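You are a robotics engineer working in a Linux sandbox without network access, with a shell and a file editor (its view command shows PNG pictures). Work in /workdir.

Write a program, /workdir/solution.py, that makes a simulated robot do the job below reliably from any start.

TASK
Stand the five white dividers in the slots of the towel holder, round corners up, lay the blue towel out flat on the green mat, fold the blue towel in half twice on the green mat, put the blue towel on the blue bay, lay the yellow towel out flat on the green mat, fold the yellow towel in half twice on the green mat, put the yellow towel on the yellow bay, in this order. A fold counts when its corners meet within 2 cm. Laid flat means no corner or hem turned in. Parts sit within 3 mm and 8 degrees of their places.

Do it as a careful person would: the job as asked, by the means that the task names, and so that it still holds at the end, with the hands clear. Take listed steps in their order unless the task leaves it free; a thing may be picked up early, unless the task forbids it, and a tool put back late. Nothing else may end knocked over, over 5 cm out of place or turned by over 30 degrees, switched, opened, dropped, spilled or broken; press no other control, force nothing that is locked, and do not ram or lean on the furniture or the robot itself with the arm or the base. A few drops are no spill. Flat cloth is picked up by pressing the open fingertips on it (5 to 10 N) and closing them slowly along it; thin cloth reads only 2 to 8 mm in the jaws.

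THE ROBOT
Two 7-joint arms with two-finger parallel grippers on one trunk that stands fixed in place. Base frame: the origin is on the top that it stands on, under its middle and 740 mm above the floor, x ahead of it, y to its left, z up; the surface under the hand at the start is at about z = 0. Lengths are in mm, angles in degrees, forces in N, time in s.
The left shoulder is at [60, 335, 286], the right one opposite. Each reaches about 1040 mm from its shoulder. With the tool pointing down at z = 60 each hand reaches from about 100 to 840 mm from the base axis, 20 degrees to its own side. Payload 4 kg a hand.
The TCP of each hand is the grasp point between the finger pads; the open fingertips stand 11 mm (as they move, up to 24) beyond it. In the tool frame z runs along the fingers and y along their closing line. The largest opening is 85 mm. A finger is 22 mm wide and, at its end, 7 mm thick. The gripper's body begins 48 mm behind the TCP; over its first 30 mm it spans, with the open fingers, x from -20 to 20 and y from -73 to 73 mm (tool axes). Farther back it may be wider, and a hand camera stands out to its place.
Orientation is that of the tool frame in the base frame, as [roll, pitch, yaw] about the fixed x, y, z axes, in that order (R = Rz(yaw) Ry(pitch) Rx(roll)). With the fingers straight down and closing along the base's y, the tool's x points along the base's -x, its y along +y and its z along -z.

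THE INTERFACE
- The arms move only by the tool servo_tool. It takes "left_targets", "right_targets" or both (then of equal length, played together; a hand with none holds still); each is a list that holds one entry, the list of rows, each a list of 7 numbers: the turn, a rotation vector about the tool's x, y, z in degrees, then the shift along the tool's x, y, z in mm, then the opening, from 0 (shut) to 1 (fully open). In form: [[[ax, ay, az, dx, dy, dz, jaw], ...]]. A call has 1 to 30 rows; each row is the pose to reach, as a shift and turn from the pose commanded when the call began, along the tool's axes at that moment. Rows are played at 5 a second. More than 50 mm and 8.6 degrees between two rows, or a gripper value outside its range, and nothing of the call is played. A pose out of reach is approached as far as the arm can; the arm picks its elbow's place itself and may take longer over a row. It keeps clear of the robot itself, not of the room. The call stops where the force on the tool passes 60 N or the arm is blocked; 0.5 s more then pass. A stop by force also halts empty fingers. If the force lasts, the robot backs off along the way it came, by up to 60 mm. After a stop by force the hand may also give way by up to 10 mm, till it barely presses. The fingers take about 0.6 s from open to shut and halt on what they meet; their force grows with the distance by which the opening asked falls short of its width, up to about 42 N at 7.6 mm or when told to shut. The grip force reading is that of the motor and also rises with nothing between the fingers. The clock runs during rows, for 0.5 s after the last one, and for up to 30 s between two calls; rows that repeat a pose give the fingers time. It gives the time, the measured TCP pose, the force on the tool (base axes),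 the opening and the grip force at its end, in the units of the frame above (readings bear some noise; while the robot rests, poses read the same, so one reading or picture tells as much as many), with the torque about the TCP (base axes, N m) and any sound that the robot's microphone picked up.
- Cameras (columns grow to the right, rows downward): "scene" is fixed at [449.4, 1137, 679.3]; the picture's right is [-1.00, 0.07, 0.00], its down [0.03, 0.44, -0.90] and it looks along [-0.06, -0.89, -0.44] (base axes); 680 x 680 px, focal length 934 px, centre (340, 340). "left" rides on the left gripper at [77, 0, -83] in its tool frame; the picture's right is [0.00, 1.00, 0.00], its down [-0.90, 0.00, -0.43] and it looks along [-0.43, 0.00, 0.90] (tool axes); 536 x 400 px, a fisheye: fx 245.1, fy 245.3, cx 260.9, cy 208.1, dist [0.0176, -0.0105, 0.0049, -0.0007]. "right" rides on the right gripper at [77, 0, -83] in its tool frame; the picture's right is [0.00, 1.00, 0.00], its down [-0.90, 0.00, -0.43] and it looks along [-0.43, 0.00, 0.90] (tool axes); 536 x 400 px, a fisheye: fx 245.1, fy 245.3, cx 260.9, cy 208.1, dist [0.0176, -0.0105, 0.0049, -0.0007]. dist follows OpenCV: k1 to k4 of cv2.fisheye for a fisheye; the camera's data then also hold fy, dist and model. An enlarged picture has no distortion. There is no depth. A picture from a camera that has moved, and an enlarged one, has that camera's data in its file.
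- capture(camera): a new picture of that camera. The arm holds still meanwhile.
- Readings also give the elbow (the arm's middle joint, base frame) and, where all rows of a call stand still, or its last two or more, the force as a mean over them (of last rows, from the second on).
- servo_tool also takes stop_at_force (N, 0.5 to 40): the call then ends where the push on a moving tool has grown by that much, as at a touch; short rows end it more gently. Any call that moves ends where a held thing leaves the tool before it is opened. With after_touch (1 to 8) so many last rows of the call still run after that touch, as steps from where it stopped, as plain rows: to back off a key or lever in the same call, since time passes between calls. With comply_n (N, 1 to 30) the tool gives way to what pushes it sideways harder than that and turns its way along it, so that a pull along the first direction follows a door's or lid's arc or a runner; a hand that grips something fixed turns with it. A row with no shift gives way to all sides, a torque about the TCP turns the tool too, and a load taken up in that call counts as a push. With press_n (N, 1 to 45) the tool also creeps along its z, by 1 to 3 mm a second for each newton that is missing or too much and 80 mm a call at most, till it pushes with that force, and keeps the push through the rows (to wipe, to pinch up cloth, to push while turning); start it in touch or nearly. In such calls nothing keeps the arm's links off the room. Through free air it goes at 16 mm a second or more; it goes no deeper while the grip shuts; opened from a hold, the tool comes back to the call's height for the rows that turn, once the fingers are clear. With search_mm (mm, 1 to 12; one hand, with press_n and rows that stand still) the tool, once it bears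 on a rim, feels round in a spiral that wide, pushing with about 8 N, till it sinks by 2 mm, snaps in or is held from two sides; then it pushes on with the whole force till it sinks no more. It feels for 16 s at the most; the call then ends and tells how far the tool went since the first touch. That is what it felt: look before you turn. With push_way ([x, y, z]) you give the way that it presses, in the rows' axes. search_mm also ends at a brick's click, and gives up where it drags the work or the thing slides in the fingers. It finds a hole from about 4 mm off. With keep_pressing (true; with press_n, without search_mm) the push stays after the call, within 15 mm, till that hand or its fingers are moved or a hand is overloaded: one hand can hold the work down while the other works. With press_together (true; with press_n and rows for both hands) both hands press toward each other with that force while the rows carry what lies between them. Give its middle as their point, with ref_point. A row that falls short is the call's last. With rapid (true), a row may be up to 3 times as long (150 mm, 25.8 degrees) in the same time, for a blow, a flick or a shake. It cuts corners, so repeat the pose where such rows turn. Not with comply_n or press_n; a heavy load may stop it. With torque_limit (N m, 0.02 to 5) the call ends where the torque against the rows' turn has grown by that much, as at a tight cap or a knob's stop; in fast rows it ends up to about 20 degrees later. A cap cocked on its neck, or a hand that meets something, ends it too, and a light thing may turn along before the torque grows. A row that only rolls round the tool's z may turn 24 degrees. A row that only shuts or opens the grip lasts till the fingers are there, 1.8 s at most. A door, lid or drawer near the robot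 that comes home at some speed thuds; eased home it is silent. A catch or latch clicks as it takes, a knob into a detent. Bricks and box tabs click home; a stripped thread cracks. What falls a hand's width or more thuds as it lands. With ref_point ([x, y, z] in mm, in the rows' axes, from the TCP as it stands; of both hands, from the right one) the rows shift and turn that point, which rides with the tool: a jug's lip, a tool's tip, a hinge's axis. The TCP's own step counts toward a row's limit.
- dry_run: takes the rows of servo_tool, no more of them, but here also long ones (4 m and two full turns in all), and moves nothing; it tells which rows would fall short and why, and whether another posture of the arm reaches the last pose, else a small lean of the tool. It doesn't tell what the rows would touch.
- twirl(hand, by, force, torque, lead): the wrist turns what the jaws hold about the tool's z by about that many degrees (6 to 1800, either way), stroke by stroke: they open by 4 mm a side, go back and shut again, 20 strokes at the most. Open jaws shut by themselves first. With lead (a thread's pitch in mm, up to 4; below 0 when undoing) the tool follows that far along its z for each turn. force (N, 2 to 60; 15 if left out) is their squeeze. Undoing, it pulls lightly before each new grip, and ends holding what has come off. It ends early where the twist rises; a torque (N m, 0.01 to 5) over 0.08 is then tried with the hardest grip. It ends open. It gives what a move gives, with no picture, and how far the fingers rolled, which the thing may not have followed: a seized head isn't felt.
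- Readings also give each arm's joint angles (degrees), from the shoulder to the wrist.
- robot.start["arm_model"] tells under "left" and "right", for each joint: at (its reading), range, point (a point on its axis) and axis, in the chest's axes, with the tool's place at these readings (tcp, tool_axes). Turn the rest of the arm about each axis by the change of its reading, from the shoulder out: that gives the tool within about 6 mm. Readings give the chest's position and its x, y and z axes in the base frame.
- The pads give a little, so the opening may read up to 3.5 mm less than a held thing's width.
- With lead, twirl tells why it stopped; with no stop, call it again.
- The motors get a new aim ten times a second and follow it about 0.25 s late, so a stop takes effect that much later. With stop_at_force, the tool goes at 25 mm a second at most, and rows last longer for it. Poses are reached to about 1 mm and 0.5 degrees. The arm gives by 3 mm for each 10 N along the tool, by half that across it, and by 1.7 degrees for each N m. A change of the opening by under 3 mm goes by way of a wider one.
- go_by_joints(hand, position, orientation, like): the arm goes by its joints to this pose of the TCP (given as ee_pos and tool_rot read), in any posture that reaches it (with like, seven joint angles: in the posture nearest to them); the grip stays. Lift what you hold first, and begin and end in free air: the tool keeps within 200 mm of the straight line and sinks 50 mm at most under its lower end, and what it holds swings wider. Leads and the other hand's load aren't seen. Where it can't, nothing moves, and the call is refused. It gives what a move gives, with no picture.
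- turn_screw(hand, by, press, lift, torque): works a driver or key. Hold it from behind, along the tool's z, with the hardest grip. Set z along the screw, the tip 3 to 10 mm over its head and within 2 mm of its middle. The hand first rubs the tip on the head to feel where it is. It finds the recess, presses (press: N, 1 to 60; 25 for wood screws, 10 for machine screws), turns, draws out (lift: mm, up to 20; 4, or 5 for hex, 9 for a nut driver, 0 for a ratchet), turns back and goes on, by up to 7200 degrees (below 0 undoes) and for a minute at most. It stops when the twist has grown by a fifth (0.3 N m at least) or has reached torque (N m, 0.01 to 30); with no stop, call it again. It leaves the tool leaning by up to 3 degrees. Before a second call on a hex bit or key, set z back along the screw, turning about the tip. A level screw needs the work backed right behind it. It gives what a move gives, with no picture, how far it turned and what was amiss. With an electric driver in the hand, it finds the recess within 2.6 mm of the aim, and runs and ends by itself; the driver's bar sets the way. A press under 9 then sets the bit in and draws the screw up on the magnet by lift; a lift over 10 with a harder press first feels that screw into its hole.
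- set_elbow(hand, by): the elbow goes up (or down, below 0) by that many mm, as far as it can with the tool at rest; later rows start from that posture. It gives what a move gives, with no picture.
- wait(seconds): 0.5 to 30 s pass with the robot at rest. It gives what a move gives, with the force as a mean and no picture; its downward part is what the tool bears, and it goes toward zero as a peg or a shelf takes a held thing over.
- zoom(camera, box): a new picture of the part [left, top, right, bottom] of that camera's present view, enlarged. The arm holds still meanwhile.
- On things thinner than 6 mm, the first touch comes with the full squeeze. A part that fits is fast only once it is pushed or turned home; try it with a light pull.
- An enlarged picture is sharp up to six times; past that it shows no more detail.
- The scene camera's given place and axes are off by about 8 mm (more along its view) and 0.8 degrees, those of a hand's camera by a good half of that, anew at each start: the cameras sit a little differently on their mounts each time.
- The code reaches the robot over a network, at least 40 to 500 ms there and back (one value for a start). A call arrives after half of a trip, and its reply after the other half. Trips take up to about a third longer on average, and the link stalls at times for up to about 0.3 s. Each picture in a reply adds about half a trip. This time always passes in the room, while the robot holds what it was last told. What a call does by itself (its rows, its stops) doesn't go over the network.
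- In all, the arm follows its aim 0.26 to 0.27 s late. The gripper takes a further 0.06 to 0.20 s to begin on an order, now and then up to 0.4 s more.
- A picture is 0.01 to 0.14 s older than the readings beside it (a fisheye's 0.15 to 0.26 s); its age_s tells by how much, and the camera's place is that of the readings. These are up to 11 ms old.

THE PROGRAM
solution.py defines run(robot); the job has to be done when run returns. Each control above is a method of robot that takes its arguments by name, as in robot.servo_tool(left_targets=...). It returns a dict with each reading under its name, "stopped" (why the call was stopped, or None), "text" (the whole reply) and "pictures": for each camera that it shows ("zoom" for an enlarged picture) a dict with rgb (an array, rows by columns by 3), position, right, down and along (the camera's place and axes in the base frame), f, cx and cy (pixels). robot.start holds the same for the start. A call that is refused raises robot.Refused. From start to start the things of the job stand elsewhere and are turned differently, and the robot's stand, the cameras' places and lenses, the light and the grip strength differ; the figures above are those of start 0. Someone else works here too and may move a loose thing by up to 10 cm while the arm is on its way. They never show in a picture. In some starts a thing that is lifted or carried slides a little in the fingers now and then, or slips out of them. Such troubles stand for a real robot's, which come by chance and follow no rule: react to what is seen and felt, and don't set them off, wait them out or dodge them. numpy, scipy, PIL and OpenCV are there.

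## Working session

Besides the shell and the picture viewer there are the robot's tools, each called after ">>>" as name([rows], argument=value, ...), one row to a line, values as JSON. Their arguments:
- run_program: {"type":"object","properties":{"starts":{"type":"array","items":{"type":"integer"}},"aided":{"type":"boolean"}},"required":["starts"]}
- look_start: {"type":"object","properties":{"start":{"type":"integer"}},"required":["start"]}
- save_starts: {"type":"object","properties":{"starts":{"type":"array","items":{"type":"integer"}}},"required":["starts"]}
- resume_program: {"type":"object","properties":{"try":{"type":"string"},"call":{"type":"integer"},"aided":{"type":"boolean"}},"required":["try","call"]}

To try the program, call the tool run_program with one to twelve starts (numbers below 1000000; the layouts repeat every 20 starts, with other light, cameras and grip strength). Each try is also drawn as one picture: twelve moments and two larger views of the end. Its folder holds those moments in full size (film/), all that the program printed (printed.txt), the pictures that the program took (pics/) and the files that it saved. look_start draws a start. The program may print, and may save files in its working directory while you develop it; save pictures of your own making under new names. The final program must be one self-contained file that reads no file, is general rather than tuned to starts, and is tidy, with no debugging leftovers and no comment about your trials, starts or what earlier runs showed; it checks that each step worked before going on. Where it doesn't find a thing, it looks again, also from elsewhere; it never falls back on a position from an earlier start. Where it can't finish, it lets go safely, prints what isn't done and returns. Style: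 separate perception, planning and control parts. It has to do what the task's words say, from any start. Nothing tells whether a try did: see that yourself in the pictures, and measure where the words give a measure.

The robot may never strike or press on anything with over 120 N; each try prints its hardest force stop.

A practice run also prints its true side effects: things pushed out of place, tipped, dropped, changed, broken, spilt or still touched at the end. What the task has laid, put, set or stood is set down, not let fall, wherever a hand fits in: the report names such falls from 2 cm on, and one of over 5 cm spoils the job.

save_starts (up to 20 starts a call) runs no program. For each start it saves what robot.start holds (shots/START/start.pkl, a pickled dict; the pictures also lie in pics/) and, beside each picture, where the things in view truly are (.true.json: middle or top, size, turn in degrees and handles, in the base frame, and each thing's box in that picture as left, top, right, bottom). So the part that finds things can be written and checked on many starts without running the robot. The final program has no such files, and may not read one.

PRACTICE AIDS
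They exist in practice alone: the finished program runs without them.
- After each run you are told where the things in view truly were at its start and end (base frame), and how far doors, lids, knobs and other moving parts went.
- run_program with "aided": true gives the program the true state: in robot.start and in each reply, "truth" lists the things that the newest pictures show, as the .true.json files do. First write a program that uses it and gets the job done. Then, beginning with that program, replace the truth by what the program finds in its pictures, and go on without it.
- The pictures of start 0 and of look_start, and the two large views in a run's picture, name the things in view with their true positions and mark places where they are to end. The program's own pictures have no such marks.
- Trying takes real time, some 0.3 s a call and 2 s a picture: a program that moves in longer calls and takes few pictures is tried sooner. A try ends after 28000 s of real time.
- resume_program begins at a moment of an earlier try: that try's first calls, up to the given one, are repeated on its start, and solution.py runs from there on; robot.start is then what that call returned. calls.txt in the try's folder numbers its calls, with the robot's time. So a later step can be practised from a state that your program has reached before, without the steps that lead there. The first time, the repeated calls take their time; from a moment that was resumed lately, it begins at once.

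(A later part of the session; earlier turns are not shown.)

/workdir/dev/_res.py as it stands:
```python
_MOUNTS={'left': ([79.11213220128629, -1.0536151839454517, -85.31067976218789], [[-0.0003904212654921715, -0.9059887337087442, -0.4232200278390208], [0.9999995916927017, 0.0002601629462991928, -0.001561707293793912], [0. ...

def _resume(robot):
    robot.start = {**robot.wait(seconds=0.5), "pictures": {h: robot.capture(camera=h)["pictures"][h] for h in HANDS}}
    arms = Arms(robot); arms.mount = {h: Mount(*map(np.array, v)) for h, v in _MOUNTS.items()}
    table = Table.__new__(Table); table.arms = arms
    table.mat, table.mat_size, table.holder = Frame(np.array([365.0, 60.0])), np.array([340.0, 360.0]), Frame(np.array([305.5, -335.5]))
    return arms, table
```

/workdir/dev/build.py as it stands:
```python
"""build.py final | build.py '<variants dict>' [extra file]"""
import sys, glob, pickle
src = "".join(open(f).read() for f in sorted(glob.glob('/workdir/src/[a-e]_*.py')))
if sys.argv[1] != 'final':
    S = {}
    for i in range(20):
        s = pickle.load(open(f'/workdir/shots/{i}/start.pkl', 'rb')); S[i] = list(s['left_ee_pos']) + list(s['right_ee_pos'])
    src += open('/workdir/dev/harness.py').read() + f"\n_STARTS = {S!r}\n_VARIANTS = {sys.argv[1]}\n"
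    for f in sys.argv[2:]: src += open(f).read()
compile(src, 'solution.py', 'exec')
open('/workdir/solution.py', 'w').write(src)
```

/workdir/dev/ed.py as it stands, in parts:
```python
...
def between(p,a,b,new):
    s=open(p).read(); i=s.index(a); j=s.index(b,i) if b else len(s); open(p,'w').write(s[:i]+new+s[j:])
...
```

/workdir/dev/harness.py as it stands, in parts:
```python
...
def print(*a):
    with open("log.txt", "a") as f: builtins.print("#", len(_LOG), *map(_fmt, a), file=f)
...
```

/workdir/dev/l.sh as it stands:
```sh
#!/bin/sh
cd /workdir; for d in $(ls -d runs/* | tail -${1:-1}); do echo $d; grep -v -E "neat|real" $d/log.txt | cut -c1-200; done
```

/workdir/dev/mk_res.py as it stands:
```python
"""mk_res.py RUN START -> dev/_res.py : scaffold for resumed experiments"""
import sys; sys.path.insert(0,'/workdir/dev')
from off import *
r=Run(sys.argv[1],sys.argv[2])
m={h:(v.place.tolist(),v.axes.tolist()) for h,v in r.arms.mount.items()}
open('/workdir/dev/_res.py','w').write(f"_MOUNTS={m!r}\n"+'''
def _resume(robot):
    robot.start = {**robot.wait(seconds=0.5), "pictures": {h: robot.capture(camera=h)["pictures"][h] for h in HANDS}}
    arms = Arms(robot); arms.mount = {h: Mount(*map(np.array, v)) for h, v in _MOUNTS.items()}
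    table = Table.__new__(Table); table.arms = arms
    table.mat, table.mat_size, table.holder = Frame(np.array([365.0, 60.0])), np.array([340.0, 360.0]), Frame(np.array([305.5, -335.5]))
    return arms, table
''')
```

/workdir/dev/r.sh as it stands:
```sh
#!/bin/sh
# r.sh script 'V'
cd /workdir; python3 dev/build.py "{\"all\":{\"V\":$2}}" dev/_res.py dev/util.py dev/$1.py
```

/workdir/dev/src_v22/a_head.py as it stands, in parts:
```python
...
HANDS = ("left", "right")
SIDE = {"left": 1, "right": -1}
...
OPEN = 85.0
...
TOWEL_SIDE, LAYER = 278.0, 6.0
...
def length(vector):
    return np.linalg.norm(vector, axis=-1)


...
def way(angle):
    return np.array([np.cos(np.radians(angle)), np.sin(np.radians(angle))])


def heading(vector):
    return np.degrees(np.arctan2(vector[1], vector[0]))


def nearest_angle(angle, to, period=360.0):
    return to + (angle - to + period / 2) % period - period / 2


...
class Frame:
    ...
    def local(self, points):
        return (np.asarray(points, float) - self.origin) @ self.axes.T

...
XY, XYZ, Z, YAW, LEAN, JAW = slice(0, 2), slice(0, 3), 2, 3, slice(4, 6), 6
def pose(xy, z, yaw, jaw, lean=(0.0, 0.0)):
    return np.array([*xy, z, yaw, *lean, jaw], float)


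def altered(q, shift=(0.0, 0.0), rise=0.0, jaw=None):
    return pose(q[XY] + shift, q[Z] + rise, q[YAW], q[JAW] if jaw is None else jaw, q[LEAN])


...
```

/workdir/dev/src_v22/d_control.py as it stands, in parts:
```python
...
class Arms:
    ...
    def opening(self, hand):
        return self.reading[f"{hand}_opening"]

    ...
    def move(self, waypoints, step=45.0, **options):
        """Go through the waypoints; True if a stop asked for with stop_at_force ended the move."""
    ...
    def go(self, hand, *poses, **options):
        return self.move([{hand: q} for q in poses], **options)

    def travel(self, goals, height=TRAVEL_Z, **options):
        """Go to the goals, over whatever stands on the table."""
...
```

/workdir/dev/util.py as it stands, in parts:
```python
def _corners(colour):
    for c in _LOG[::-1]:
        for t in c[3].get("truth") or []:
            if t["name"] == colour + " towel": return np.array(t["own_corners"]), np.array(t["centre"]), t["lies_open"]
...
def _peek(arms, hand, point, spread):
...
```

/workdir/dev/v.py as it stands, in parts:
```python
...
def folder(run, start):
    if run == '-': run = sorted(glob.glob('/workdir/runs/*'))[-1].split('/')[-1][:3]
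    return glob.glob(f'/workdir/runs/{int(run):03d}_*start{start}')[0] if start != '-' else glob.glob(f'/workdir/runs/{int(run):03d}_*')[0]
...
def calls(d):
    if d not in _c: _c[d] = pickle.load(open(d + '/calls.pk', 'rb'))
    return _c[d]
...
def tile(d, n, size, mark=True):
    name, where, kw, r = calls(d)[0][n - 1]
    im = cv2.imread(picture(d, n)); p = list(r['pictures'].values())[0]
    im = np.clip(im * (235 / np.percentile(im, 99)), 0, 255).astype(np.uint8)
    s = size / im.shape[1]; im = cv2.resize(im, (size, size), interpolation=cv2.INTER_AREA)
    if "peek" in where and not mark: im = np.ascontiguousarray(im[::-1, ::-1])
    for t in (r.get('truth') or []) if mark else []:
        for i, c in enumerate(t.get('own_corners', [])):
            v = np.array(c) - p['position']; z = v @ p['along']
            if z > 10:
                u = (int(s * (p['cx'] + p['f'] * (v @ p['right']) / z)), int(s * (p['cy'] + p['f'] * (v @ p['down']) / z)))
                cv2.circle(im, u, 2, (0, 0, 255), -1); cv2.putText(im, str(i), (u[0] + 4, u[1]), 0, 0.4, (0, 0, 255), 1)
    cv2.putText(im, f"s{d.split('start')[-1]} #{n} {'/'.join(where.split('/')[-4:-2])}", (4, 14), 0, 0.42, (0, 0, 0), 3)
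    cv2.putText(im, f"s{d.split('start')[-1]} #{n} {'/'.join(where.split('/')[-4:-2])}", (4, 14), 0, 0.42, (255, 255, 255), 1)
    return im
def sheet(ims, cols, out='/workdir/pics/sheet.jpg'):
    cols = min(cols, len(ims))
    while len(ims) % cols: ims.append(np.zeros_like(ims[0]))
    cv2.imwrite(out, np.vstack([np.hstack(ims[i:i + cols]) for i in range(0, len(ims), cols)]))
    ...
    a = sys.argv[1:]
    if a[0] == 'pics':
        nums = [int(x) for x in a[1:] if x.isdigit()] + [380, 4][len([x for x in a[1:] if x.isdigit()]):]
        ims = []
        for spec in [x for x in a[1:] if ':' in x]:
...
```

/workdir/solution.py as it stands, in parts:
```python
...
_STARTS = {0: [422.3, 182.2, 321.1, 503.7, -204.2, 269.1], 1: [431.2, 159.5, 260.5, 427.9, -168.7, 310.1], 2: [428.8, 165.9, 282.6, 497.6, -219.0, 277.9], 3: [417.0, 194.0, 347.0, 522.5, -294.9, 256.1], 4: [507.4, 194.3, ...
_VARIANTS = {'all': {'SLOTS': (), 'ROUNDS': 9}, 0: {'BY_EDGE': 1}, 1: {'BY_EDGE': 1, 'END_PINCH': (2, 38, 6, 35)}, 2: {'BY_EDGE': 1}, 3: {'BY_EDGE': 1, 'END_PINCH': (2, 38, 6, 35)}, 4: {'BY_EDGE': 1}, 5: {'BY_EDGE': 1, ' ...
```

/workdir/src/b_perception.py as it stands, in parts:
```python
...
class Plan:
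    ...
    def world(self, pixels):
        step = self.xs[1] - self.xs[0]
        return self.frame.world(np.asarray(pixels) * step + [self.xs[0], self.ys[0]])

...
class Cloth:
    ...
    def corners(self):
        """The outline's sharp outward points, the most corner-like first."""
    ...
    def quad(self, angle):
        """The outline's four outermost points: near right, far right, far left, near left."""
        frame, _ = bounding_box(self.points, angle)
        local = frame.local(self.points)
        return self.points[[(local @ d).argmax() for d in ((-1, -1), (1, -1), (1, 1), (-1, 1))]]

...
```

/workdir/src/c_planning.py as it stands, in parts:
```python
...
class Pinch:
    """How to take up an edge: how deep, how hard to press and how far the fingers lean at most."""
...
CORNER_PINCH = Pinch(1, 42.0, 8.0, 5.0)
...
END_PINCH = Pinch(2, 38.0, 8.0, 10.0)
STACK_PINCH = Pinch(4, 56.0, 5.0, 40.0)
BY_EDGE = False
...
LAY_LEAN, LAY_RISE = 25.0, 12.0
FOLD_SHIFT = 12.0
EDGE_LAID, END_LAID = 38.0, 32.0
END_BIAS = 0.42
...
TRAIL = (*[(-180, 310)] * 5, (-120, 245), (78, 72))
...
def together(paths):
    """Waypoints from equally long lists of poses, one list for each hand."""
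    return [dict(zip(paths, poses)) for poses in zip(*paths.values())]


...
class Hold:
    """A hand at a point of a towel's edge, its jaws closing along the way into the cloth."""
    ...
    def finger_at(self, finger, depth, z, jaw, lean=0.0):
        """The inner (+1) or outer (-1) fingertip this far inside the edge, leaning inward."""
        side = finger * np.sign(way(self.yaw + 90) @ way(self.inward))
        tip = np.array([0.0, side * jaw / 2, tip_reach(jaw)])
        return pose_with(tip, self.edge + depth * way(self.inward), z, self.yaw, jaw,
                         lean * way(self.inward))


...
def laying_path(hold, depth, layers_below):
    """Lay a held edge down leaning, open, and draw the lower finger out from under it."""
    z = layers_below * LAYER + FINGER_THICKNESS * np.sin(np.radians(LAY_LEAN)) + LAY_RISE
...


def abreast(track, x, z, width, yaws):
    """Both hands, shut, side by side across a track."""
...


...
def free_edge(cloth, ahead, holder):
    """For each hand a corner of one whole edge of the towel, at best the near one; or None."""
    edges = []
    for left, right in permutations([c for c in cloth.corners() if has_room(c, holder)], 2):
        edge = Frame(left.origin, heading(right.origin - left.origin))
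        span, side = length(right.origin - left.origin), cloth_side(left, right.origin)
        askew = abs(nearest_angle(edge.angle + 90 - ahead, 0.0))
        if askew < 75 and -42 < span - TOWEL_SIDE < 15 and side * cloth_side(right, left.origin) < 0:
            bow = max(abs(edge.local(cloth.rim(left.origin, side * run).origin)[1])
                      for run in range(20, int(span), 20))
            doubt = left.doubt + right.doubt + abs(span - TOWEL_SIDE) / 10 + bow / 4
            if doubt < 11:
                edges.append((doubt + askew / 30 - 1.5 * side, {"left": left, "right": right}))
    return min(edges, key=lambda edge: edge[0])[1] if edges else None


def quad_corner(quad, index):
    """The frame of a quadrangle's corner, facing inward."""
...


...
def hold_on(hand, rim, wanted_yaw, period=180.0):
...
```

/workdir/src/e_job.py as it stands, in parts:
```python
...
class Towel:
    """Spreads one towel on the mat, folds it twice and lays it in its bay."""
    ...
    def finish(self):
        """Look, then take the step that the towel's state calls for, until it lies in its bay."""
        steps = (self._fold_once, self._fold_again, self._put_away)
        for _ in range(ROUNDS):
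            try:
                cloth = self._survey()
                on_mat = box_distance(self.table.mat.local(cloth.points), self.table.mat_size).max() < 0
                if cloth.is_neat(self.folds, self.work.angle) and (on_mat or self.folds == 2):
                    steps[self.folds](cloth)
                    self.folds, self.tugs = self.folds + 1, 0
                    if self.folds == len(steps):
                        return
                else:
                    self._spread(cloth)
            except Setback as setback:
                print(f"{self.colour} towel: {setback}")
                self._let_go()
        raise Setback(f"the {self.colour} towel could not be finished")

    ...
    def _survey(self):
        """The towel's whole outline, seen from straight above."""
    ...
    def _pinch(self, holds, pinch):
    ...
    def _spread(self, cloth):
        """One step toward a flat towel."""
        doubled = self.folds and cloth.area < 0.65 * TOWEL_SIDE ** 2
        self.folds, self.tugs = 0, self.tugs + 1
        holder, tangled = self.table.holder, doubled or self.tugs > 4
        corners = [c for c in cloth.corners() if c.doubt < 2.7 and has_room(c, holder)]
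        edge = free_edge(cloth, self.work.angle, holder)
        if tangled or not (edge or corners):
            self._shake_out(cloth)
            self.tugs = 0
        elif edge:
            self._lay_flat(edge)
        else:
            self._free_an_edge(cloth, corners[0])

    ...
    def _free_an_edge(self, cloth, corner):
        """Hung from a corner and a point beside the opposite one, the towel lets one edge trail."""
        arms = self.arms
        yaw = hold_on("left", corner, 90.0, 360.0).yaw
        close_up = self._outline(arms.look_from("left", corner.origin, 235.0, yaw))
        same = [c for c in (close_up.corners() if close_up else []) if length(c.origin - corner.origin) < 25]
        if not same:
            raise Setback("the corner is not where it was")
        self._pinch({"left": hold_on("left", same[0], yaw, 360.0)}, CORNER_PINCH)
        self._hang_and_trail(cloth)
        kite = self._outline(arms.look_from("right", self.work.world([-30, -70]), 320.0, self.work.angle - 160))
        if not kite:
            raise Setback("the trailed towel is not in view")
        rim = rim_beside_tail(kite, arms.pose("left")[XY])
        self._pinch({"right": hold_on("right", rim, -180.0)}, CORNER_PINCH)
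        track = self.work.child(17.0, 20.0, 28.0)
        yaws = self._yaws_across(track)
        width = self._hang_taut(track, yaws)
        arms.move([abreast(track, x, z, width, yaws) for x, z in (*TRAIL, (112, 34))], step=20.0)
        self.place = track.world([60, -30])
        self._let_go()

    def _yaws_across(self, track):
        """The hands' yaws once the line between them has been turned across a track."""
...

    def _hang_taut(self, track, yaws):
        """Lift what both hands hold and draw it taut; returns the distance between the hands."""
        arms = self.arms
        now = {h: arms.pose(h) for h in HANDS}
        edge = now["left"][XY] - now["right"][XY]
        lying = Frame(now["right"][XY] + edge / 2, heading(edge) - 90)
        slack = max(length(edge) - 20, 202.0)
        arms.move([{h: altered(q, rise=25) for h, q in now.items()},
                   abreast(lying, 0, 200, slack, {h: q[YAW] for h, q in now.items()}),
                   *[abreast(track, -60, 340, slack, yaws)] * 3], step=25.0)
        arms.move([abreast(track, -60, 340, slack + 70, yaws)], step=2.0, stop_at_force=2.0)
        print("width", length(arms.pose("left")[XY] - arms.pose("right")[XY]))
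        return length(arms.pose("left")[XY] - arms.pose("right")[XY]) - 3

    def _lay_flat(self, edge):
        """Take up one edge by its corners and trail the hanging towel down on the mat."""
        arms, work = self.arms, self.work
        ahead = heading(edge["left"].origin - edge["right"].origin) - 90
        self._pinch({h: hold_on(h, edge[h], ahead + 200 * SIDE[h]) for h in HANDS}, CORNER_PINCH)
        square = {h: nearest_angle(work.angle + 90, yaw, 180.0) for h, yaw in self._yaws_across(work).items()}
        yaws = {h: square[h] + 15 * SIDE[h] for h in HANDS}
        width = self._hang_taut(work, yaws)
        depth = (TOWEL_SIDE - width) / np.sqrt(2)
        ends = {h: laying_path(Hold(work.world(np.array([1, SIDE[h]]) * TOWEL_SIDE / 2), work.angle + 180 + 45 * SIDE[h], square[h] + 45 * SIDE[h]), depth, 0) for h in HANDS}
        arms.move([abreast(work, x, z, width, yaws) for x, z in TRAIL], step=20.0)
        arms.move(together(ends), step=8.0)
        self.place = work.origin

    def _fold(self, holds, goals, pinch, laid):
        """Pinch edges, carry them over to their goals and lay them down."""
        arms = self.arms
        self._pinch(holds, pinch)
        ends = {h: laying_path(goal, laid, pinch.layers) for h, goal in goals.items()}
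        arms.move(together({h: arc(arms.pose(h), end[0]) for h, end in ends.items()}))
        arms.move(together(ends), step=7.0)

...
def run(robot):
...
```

```bash
cd /workdir; python3 dev/fs.py - | sed "s/'SLOTS': (), 'ROUNDS': 9//"
```

```text
== 0 {, 'BY_EDGE': 1}
  b fll #104 z 6,3,3,17 | half -53,-13,20 -52,-4,2 | #123 -1,-14,8 -57,-12,13 -6,7,12 (58) | bay -29,-33,-1 -87,-24,8 -24,-6,11 (90) at 4,-2
  y fl #179 z 13,3,3,3 | half 0,-14,6 10,-16,14 | #198 -1,-13,4 -8,-23,11 -14,-7,27 (24) | bay -13,-33,-2 -21,-38,4 -20,-17,23 (43) at -1,-8
== 1 {, 'BY_EDGE': 1, 'END_PINCH': (2, 38, 6, 35)}
    # 193 CRASH Traceback (most recent call last):
    <run_path>.Setback: the blue towel could not be finished
  b fl #92 z 8,13,3,17 | half 1,-16,5 23,-13,-1 | #114 1,-16,5 -1,12,13 31,171,0 (189)
== 2 {, 'BY_EDGE': 1}
    # 192 CRASH Traceback (most recent call last):
    <run_path>.Setback: the blue towel could not be finished
  b fl #92 z 12,16,3,19 | half 0,-13,7 24,-14,0
  b sffl #176 z 9,8,3,15 | half 1,-14,4 23,-14,4
== 3 {, 'BY_EDGE': 1, 'END_PINCH': (2, 38, 6, 35)}
    # 185 CRASH Traceback (most recent call last):
    <run_path>.Setback: the blue towel could not be finished
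  b fl #92 z 11,20,3,17 | half -5,-15,-3 27,-16,-2
  b sfll #168 z 3,5,3,3 | half 15,-9,0 10,-17,21
== 4 {, 'BY_EDGE': 1}
    # 190 CRASH Traceback (most recent call last):
    <run_path>.Setback: the blue towel could not be finished
  b fl #92 z 7,16,3,15 | half 0,-11,4 21,-15,5
  b sffl #175 z 13,11,3,12 | half 0,-15,4 18,-14,6== 5 {, 'BY_EDGE': 1, 'END_PINCH': (2, 38, 6, 35)}
  b fl #93 z 18,6,5,3 | half 0,-11,6 11,-16,13 | #112 -1,-11,5 -6,-30,9 -14,-17,22 (31) | bay -18,-66,-7 -23,-80,-6 -24,-59,9 (83) at 9,-13
  y ffl #192 z 15,3,3,3 | half -7,-10,8 5,-16,16 | #211 -8,-12,3 -8,-21,9 -13,-8,25 (22) | bay -24,-35,-5 -23,-40,0 -22,-20,20 (46) at 1,-8
== 6 {, 'BY_EDGE': 1}
  b fl #92 z 14,3,5,3 | half 4,-10,8 7,-12,12 | #111 4,-11,5 -4,-27,11 -4,-9,26 (27) | bay -22,-55,-7 -24,-71,-4 -17,-45,16 (75) at 12,-5
  y fll #179 z 8,8,4,3 | half 0,-11,5 9,-13,13 | #197 0,-11,4 -8,-26,10 -10,-9,28 (27) | bay -15,-49,-7 -15,-59,-2 -17,-35,19 (61) at 3,-6
== 7 {, 'BY_EDGE': 1, 'END_PINCH': (2, 38, 6, 35)}
  b fl #93 z 17,4,3,3 | half 0,-13,6 4,-14,15 | #112 -1,-12,5 4,-18,10 0,-9,22 (18) | bay -10,-27,-4 -9,-39,-4 -7,-25,19 (40) at 4,-11
  y fl #168 z 15,3,3,3 | half 3,-11,7 4,-12,14 | #187 2,-12,4 -1,-28,7 -4,-13,26 (28) | bay -22,-52,-8 -24,-64,-6 -21,-42,12 (68) at 4,-8
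== 8 {}
  b fl #91 z 11,4,3,17 | half -4,-3,11 12,-14,8 | #108 -1,-5,7 -8,-12,6 -15,-1,16 (15) | bay -7,-19,1 -17,-21,6 -14,-2,18 (27) at 4,-9
  y fll #177 z 9,3,3,3 | half -2,1,8 -2,-14,21 | #194 -2,1,6 -5,-10,7 -1,4,26 (15) | bay 2,5,6 -3,-7,8 4,15,28 (23) at -5,-5
== 9 {, 'END_PINCH': (2, 38, 6, 35)}
  b fl #92 z 14,7,3,18 | half -5,-3,3 11,-25,7 | #111 -5,-2,5 8,6,4 2,7,14 (15) | bay -37,-61,-6 -16,-53,-6 -18,-48,4 (71) at 5,-7
  y fl #168 z 17,3,10,3 | half 4,5,9 0,-21,6 | #185 2,-3,7 5,-1,14 3,-3,22 (5) | bay -6,-14,5 3,0,15 5,4,23 (21) at -6,-3
== 10 {}
  b fl #96 z 14,4,4,3 | half -3,-2,8 4,-20,14 | #114 -3,-3,5 0,-5,11 -5,-4,23 (6) | bay -4,-3,5 0,0,10 -3,4,24 (7) at -5,-6
  y fl #174 z 15,8,4,3 | half -7,-8,1 2,-15,13 | #191 -6,-8,2 -5,-13,6 -5,-3,21 (14) | bay -10,-7,2 -8,-10,7 -4,9,21 (19) at -6,-7
== 11 {, 'END_PINCH': (2, 38, 6, 35)}
  b flll #116 z 12,3,3,12 | half -5,-6,13 2,-17,14 | #134 -1,-9,4 2,-19,5 0,-9,16 (19) | bay -32,-72,-11 -26,-81,-7 -20,-60,0 (85) at 1,-6
  y fl #190 z 15,4,4,3 | half -12,-5,-2 3,-18,14 | #209 -14,-5,0 3,-11,2 2,-3,17 (18) | bay -19,3,1 -7,-8,-1 2,8,19 (22) at -6,-3
```

```bash
cd /workdir && python3 - <<'E'
import sys; sys.path.insert(0,'dev')
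from v import *
for s,ns in (('2',(92,)),('3',(92,)),('8',(91,)),('6',(92,)),('7',(93,168)),('10',(96,))):
    d=folder('036',s); log=calls(d)[0]
    for n in ns:
        t=[t for t in log[n-1][3]['truth'] if 'own_corners' in t and t['lies_open']>0.9][0]; print(s,n,t['own_corners'],t['lies_open'],t['top_z'])
E
python3 dev/v.py calls 036 2 93 125 | grep zoom; python3 dev/v.py pics 036:2:92,103 036:8:91 520 3
```

```text
2 92 [[512.0, -72.0, 12.0], [512.0, 193.0, 19.0], [245.0, 209.0, 3.0], [243.0, -64.0, 16.0]] 1.0 19.0
3 92 [[521.0, -71.0, 11.0], [519.0, 196.0, 17.0], [250.0, 207.0, 3.0], [255.0, -64.0, 20.0]] 1.0 20.0
8 91 [[516.0, -72.0, 11.0], [514.0, 190.0, 17.0], [244.0, 206.0, 3.0], [245.0, -70.0, 4.0]] 1.0 17.0
6 92 [[239.0, -91.0, 3.0], [511.0, -71.0, 14.0], [511.0, 191.0, 3.0], [239.0, 186.0, 5.0]] 1.0 14.0
7 93 [[236.0, -81.0, 4.0], [507.0, -72.0, 17.0], [513.0, 196.0, 3.0], [240.0, 195.0, 3.0]] 1.0 17.0
7 168 [[247.0, -85.0, 3.0], [520.0, -73.0, 15.0], [518.0, 195.0, 3.0], [246.0, 190.0, 3.0]] 1.0 15.0
10 96 [[246.0, -89.0, 4.0], [517.0, -72.0, 14.0], [517.0, 194.0, 3.0], [245.0, 187.0, 4.0]] 1.0 14.0
102 zoom finish/_survey/look_from/look {'camera': 'left'}
112 zoom finish/_survey/look_from/look {'camera': 'left'}
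115 zoom finish/_survey/look_from/look {'camera': 'left'}
118 zoom finish/_spread/_free_an_edge/look_from/look {'camera': 'left'}Traceback (most recent call last):
  File "/workdir/dev/v.py", line 47, in <module>
    ims += [tile(d, n, nums[0], 'nomark' not in a) for n in ns]
            ~~~~^^^^^^^^^^^^^^^^^^^^^^^^^^^^^^^^^^
  File "/workdir/dev/v.py", line 19, in tile
    im = cv2.imread(picture(d, n)); p = list(r['pictures'].values())[0]
                    ~~~~~~~^^^^^^
  File "/workdir/dev/v.py", line 16, in picture
    return files[shots.index(n)]
                 ~~~~~~~~~~~^^^
ValueError: 103 is not in list
```

View /workdir/pics/sheet.jpg

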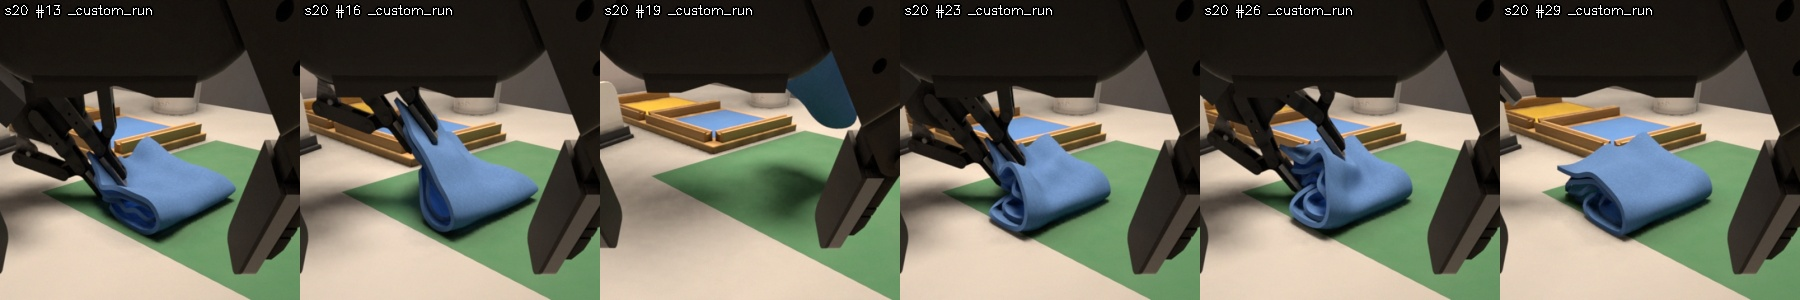

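```bash
cd /workdir && python3 dev/v.py pics 036:2:92,102,112 036:10:96,106,114 480 3
```

```text
Traceback (most recent call last):
  File "/workdir/dev/v.py", line 47, in <module>
    ims += [tile(d, n, nums[0], 'nomark' not in a) for n in ns]
            ~~~~^^^^^^^^^^^^^^^^^^^^^^^^^^^^^^^^^^
  File "/workdir/dev/v.py", line 19, in tile
    im = cv2.imread(picture(d, n)); p = list(r['pictures'].values())[0]
                    ~~~~~~~^^^^^^
  File "/workdir/dev/v.py", line 16, in picture
    return files[shots.index(n)]
                 ~~~~~~~~~~~^^^
ValueError: 106 is not in list
```

View /workdir/pics/sheet.jpg

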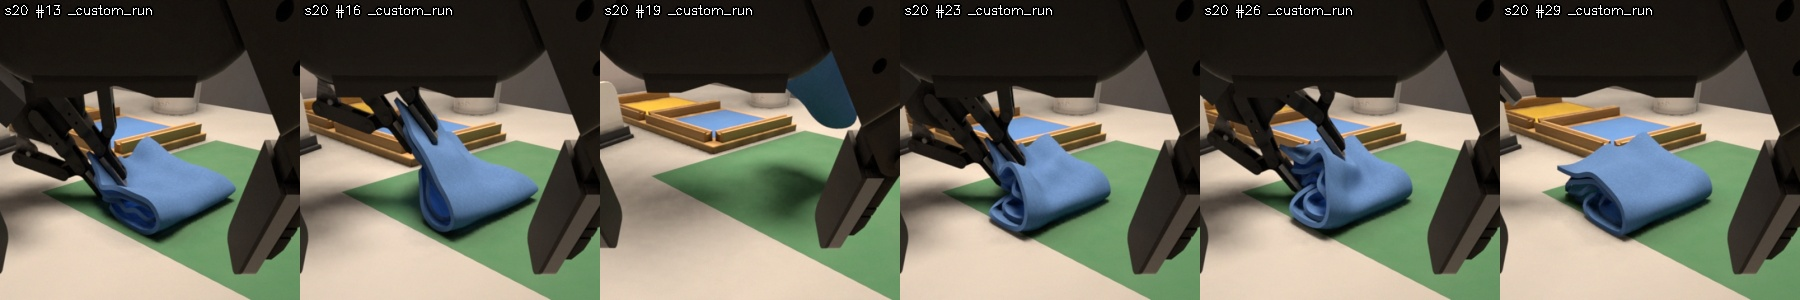

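```bash
cd /workdir && python3 - <<'E'
import sys; sys.path.insert(0,'dev'); from ed import *
sub('dev/v.py',"    name, where, kw, r = calls(d)[0][n - 1]\n    im","    n = min((i + 1 for i, c in enumerate(calls(d)[0]) if c[0] in ('zoom', 'capture')), key=lambda k: abs(k - n))\n    name, where, kw, r = calls(d)[0][n - 1]\n    im",
"    if a[0] == 'pics':\n","    if a[0] == 'pics':\n        import os; os.path.exists('/workdir/pics/sheet.jpg') and os.remove('/workdir/pics/sheet.jpg')\n")
E
python3 dev/v.py pics 036:2:92,102,112 036:10:96,106,114 480 3
```

```text
6 tiles
```

View /workdir/pics/sheet.jpg

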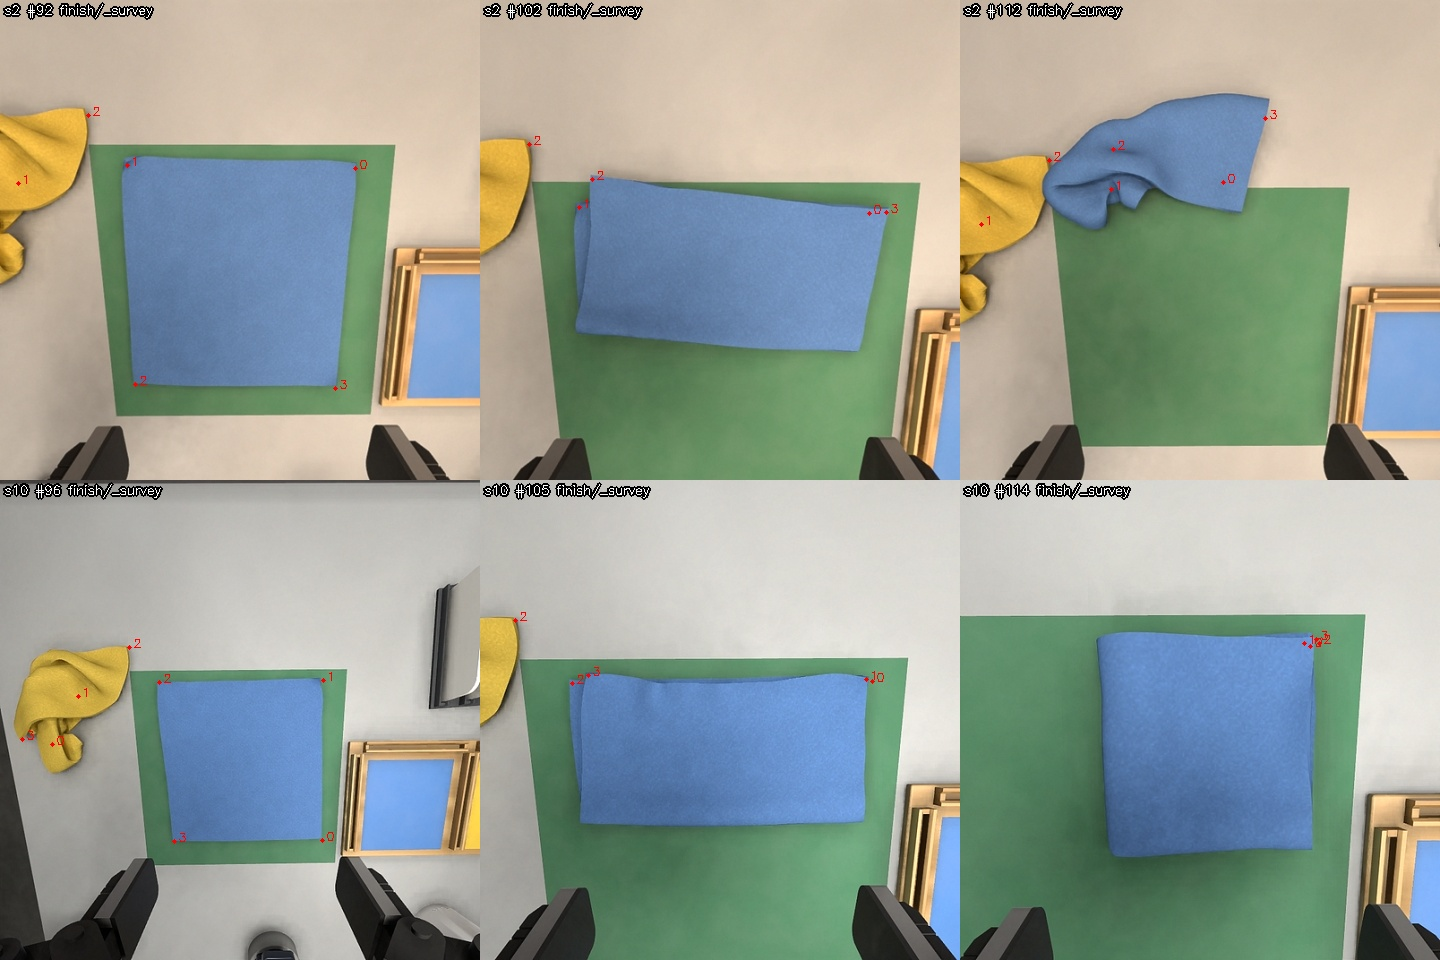

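```bash
cd /workdir && cat dev/pw.sh; sh dev/pw.sh 036 | cut -c1-260; cat dev/x_pinch.py | head -40
```

```text
r=${1:-$(ls /workdir/runs | tail -1 | cut -c1-3)}
for d in /workdir/runs/${r}_*; do echo -n "${d##*start}: "; grep -E "pinch \[|width" $d/log.txt | cut -d' ' -f3- | tr '\n' ' ' | sed 's/pinch //g; s/width \([0-9]*\)\.[0-9]/w\1/g'; echo; done
0: [3.1] [3.6] w257 [4.2 3.6] w237 [3.4 4.1] w241 [5.4 6.7] [7.8] [10.4] [3.2] [5.3] w264 [3.3 4.0] w228 [5.3 5.3] [8.3] [11.5] 
1: [2.9] [8.1] w252 [4.4 4.1] w239 [5.8 7.1] [3.3] [6.1] [8.4] w193 [7.0] [6.0] w264 [6.8 2.6] w213 [3.1 5.0] w227 
10: [3.4] [7.2] w293 [3.6 5.0] w224 [4.7 3.9] [9.6] [15.2] [3.2] [5.9] w262 [3.5 4.8] w226 [5.0 3.1] [8.2] [15.6] 
11: [3.3] [6.0] w268 [4.5 4.0] w222 [3.2 4.3] w217 [2.8 4.9] w214 [4.4 3.7] [6.9] [10.9] [3.3] [5.1] w251 [3.3 4.9] w222 [4.6 2.9] [6.4] [13.7] 
2: [4.1] [5.0] w241 [4.3 4.4] w237 [6.3 4.3] [4.9] [5.1] w231 [2.9] [6.7] w292 [3.8 5.0] w240 [4.8 6.3] 
3: [3.4] [7.6] w248 [5.1 3.9] w240 [7.2 6.8] [6.7] [5.4] w263 [5.2 3.3] w221 [4.1 7.5] w255 [7.2 5.6] 
4: [3.2] [6.7] w247 [4.5 3.1] w240 [6.6 7.8] [5.9] [11.0] w247 [3.3] [6.8] w261 [4.6 4.1] w239 [6.6 5.9] [8.9] 
5: [3.1] [4.7] w257 [3.0 4.5] w229 [5.0 5.1] [7.2] [10.5] [3.3] [6.7] w256 [3.6] [6.8] w286 [3.3 4.5] w226 [7.7 3.8] [11.3] [10.2] 
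6: [3.1] [6.7] w255 [3.1 4.2] w223 [4.6 6.4] [8.3] [9.2] [3.0] [5.3] w247 [4.4 4.4] w219 [3.6 4.8] w216 [4.9 6.0] [7.8] [8.9] 
7: [3.4] [5.6] w290 [4.1 4.2] w230 [4.7 5.1] [6.5] [10.3] [4.2] [8.4] w258 [3.3 4.0] w222 [6.1 6.4] [6.2] [11.0] 
8: [3.7] [6.5] w294 [4.8 5.0] w237 [4.5 4.5] [8.6] [10.6] [4.8] [7.3] w260 [3.7 4.8] w219 [4.5 5.1] w220 [4.3 4.2] [13.2] [14.4] 
9: [3.0] [5.3] w256 [4.2 3.7] w234 [3.5 4.7] [6.5] [9.3] [4.9] [5.1] w236 [3.3 4.6] w224 [2.6 3.8] [7.7] [11.9] 
def _truth(robot, colour, hand="left"):
    r = robot.wait(seconds=0.5)
    return [t for t in r["truth"] if t["name"] == colour + " towel"][0]
def _path(hold, D, C, lean0, lean1, sym):
    out = []
    for s in np.r_[np.zeros(3), np.linspace(0, 1, 11), np.ones(2)]:
        jaw = (D + C + sym) * (1 - s); lean = lean0 + (lean1 - lean0) * s
        out.append(hold.finger_at(1, D + sym * (1 - s), max(LAYER, (jaw + 7) * np.sin(np.radians(lean)) + 2), jaw, lean))
    return out
def _custom_run(robot):
    robot.start = {**robot.wait(seconds=0.5), "pictures": {h: robot.capture(camera=h)["pictures"][h] for h in HANDS}}
    arms = Arms(robot)
    V = [(32, 9, 0, 0, 0, 7), (32, 9, 8, 8, 0, 7), (32, 9, 6, 20, 0, 7), (32, 9, 0, 0, 0, 12), (42, 9, 0, 0, 0, 7), (32, 9, 0, 0, 20, 7), (32, 9, 18, 18, 0, 5)]
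    for rep in range(2):
      for v in V:
        robot.capture(camera="scene")
        c = np.array(_truth(robot, "blue")["own_corners"]); mid = c.mean(axis=0)
        order = [int(((c - mid)[:, :2] @ d).argmax()) for d in ((-1, -1), (1, -1), (1, 1), (-1, 1))]
        quad = c[order][:, :2]
        idx = {"left": 3, "right": 0} if rep == 0 else {"left": 2, "right": 1}
        holds = {h: hold_on(h, Corner(quad[i], inward_at(quad, i), 0), 90 * SIDE[h]) for h, i in idx.items()}
        paths = together({h: _path(hold, *v[:5]) for h, hold in holds.items()})
        arms.travel({h: altered(q, rise=25) for h, q in paths[0].items()}, height=60.0)
        arms.move(paths[:2], step=12.0)
        arms.move(paths, press_n=float(v[5]))
        robot.capture(camera="scene"); c1 = np.array(_truth(robot, "blue")["own_corners"])[order]
        o1 = {h: arms.opening(h) for h in HANDS}; q1 = {h: arms.pose(h) for h in HANDS}
        try: arms.move([{h: holds[h].finger_at(1, v[0] + 15, 50, 0.0) for h in HANDS}], step=15.0)
        except Setback as e: print(e)
        robot.capture(camera="scene"); c2 = np.array(_truth(robot, "blue")["own_corners"])[order]
        o2 = {h: arms.opening(h) for h in HANDS}
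        try: arms.move([{h: holds[h].finger_at(1, v[0], 10, 0.0) for h in HANDS}], step=15.0)
        except Setback as e: print(e)
        arms.move(together({h: corner_release_path(holds[h], 1) for h in HANDS}), step=6.0)
        robot.capture(camera="scene"); c3 = np.array(_truth(robot, "blue")["own_corners"])[order]
        for h, i in idx.items():
            f = Frame(holds[h].edge, holds[h].inward)
            print(rep, v, h[0], "z", q1[h][Z], "o", o1[h], "tip", f.local(c1[i, :2]), c1[i, 2], "| lifted o", o2[h], "tipz", c2[i, 2] - 50, "| back", f.local(c3[i, :2]), c3[i, 2])
```

```bash
cd /workdir && cat > dev/x_pinch2.py <<'E'
def _ppath(hold, P):
    path = []
    for jaw in np.r_[np.ones(3), np.linspace(1.0, 0.0, 15), np.zeros(2)] * (P["depth"] + 10.0):
        lean = np.interp(jaw / P["depth"], *zip(*P["lean"]))
        path.append(hold.finger_at(1, P["depth"], max(7, (jaw + 7) * np.sin(np.radians(lean)) + 2), max(jaw, P.get("shut", 0)), lean))
    return path
def _custom_run(robot):
    arms, table = _resume(robot)
    towel = Towel(arms, table, "blue"); towel.place = np.array([375.0, 60])
    cloth = towel._survey(); quad = cloth.quad(0.0); corner = quad_corner(quad, 0); hand = "left"
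    hold = hold_on(hand, corner, 135.0)
    k = length(_corners("blue")[0][:, :2] - quad[0]).argmin()
    point = [*corner.world([28, 0]), 15]
    def peek(tag):
        _peek(arms, "right", point, 11); c = _corners("blue")[0][k]
        print(tag, corner.local(c[:2]), c[2], arms.opening(hand))
    path = _ppath(hold, V)
    arms.travel({hand: altered(path[0], rise=40)}, height=130.0); arms.go(hand, *path[:2], step=12.0)
    arms.travel({"right": pose(np.array(point[:2]) - 130 * way(135), 60, -225, OPEN, 50 * way(135))}, height=130.0)
    for a, b in ((0, 7), (7, 10), (10, 12), (12, 14), (14, 16), (16, 20)):
        arms.go(hand, *path[a:b], press_n=V.get("press", 8.0)); peek(f"jaw {path[b-1][JAW]:.0f}")
    arms.go(hand, hold.finger_at(1, V["depth"] + 10, 45, 0.0), step=15.0); peek("lifted")
    arms.go(hand, *laying_path(hold, V["depth"], 0), step=7.0); peek("out")
E
python3 dev/mk_res.py 036 10; sh dev/r.sh x_pinch2 '{"depth":42,"lean":((0,5),(1,5))}'
```

```text
(no output)
```

>>> resume_program(try="036_start10", call=96, aided=true)

```text
start 10: the program ran to its end; ended at 275 s after 36 calls; force stops 0; side effects: none; picture: runs/037_start10/film.png
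truly, at the start (base frame, mm): white divider middle [570.0, -441.0, 44.0], turned 3.0 degrees; white divider middle [567.0, -399.0, 44.0], turned 3.0 degrees; white divider middle [565.0, -357.0, 44.0], turned 3.0 degrees; white divider middle [562.0, -315.0, 44.0], turned 3.0 degrees; white divider middle [560.0, -273.0, 44.0], turned 3.0 degrees; blue towel middle [281.0, 348.0, 23.0], its own corners [[221.0, 386.0, 3.0], [297.0, 330.0, 4.0], [364.0, 234.0, 12.0], [226.0, 411.0, 38.0]], 27% lying open; green mat top [365.0, 60.0, 0.0], turned -90.0 degrees; blue bay top [305.0, -237.0, 12.0], turned -90.0 degrees; yellow towel middle [481.0, 348.0, 23.0], its own corners [[421.0, 386.0, 3.0], [497.0, 330.0, 4.0], [566.0, 236.0, 12.0], [426.0, 409.0, 37.0]], 27% lying open; yellow bay top [305.0, -433.0, 12.0], turned -90.0 degrees; wooden towel holder middle [315.0, -335.0, 13.0], turned -90.0 degrees; divider stand middle [565.0, -357.0, 9.0], turned 3.0 degrees
truly, at the end (base frame, mm): white divider middle [570.0, -441.0, 44.0], turned 3.0 degrees; white divider middle [567.0, -399.0, 44.0], turned 3.0 degrees; white divider middle [565.0, -357.0, 44.0], turned 3.0 degrees; white divider middle [562.0, -315.0, 44.0], turned 3.0 degrees; white divider middle [560.0, -273.0, 44.0], turned 3.0 degrees; blue towel middle [380.0, 54.0, 3.0], its own corners [[248.0, -85.0, 3.0], [516.0, -73.0, 14.0], [516.0, 194.0, 3.0], [245.0, 187.0, 4.0]], 100% lying open; green mat top [365.0, 60.0, 0.0], turned -90.0 degrees; blue bay top [305.0, -237.0, 12.0], turned -90.0 degrees; yellow towel middle [481.0, 348.0, 23.0], its own corners [[421.0, 386.0, 3.0], [497.0, 330.0, 4.0], [566.0, 236.0, 12.0], [426.0, 409.0, 37.0]], 27% lying open; yellow bay top [305.0,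 -433.0, 12.0], turned -90.0 degrees; wooden towel holder middle [315.0, -335.0, 13.0], turned -90.0 degrees; divider stand middle [565.0, -357.0, 9.0], turned 3.0 degrees
```

```bash
cd /workdir && sh dev/l.sh 1; python3 dev/v.py pics -:10:peek 380 4 nomark
```

```text
runs/037_start10
# 0 variant 5 {'V': {'depth': 42, 'lean': ((0, 5), (1, 5))}}
# 15 jaw 41 [1.7 1.1] 5.0 41.2
# 18 jaw 30 [16.5 1.4] 5.0 28.4
# 21 jaw 22 [25.0 1.1] 5.0 20.8
# 24 jaw 15 [30.0 1.7] 6.0 12.8
# 27 jaw 7 [37.1 1.5] 6.0 6.7
# 30 jaw 0 [40.6 0.7] 6.0 3.6
# 33 lifted [53.3 1.8] 44.0 3.6
# 36 out [2.4 1.7] 3.0 29.5
8 tiles
```

View /workdir/pics/sheet.jpg

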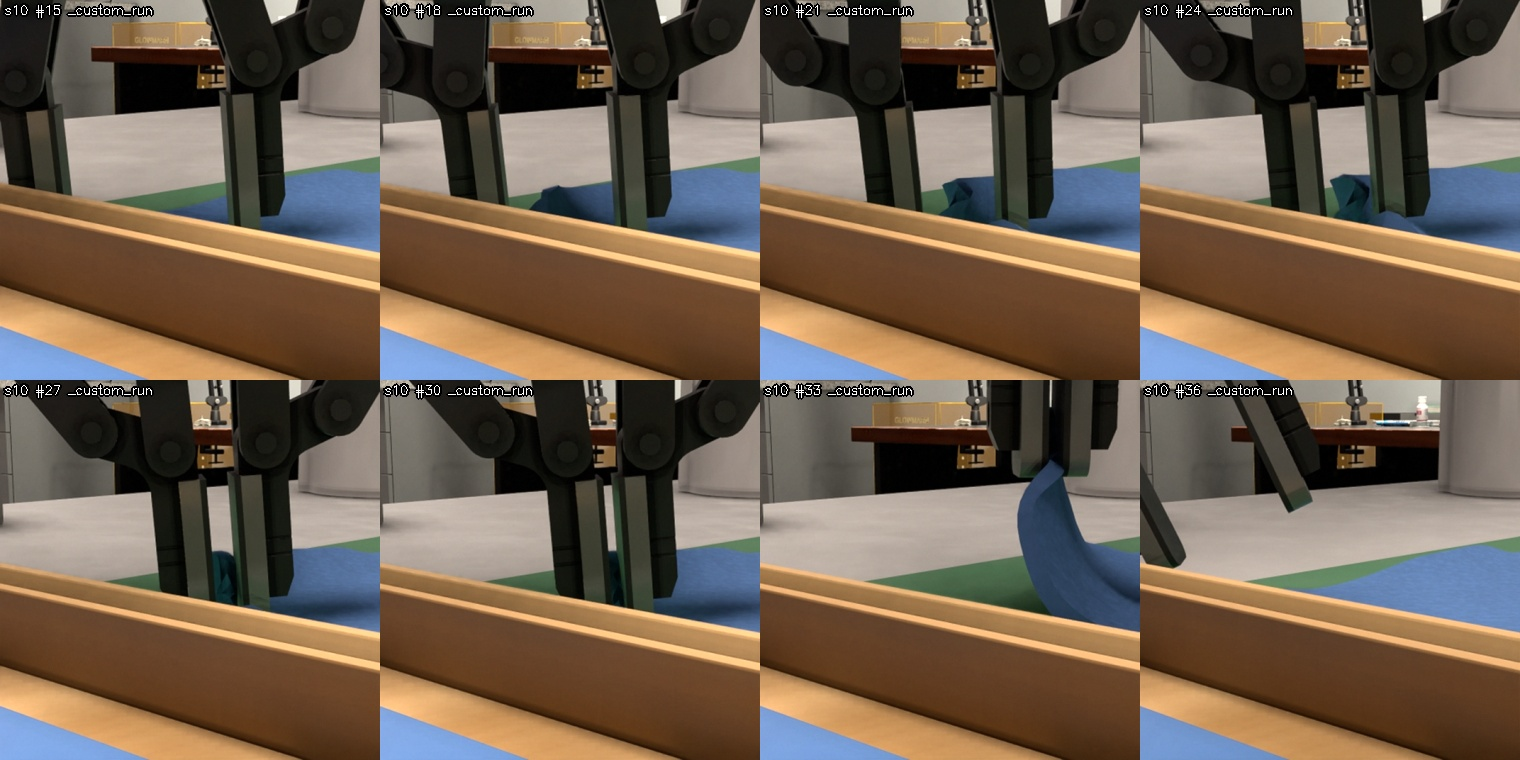

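```bash
cd /workdir && python3 - <<'E'
import sys; sys.path.insert(0,'dev'); from ed import *
sub(C,'''{"left": left, "right": right}))''','''({"left": left, "right": right}, -side)))''',
 '''"""For each hand a corner of one whole edge of the towel, at best the near one; or None."""''',
 '''"""The corners of a whole edge, one for each hand, and its side (-1 near, +1 far); or None."""''',
 'Pinch(4, 56.0, 5.0, 40.0)','Pinch(4, 67.0, 6.0, 40.0)','FOLD_SHIFT = 12.0','FOLD_SHIFT = 8.0','38.0, 32.0','38.0, 34.0')
sub(J,'self._lay_flat(edge)','self._lay_flat(*edge)',
 'def _hang_taut(self, track, yaws):','def _hang_taut(self, track, yaws, x):','abreast(track, -60, 340, slack, yaws)','abreast(track, x, 340, slack, yaws)','abreast(track, -60, 340, slack + 70','abreast(track, x, 340, slack + 70',
 'self._hang_taut(track, yaws)','self._hang_taut(track, yaws, -60)',
 '''self.table.mat_size).max() < 0''','''self.table.mat_size).max() < 12 * self.folds''')
between(J,'    def _lay_flat','    def _fold(self','''    def _lay_flat(self, corners, side):
        """Take up the near or the far edge by its corners and trail the towel down on the mat."""
        arms, work = self.arms, self.work
        ahead = heading(corners["left"].origin - corners["right"].origin) - 90
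        self._pinch({h: hold_on(h, corners[h], ahead + 200 * SIDE[h]) for h in HANDS}, CORNER_PINCH)
        square = {h: nearest_angle(work.angle + 90, yaw, 180.0) for h, yaw in self._yaws_across(work).items()}
        yaws = {h: square[h] + 15 * side * SIDE[h] for h in HANDS}
        width = self._hang_taut(work, yaws, -60 * side)
        ends = {}
        for hand in HANDS:
            corner = work.world(np.array([side, SIDE[hand]]) * TOWEL_SIDE / 2)
            goal = Hold(corner, heading(work.origin - corner), square[hand] + 45 * side * SIDE[hand])
            ends[hand] = laying_path(goal, (TOWEL_SIDE - width) / np.sqrt(2), 0)
        arms.move([abreast(work, side * x, z, width, yaws) for x, z in TRAIL], step=20.0)
        arms.move(together(ends), step=8.0)
        self.place = work.origin

''')
v={"all":{"SLOTS":(),"ROUNDS":9}}
for i in range(12):
    v[i]={}
    if i%2: v[i]["END_PINCH"]=(2,38,6,35)
import subprocess; subprocess.run(['python3','dev/build.py',repr(v)])
E
```

```text
(no output)
```

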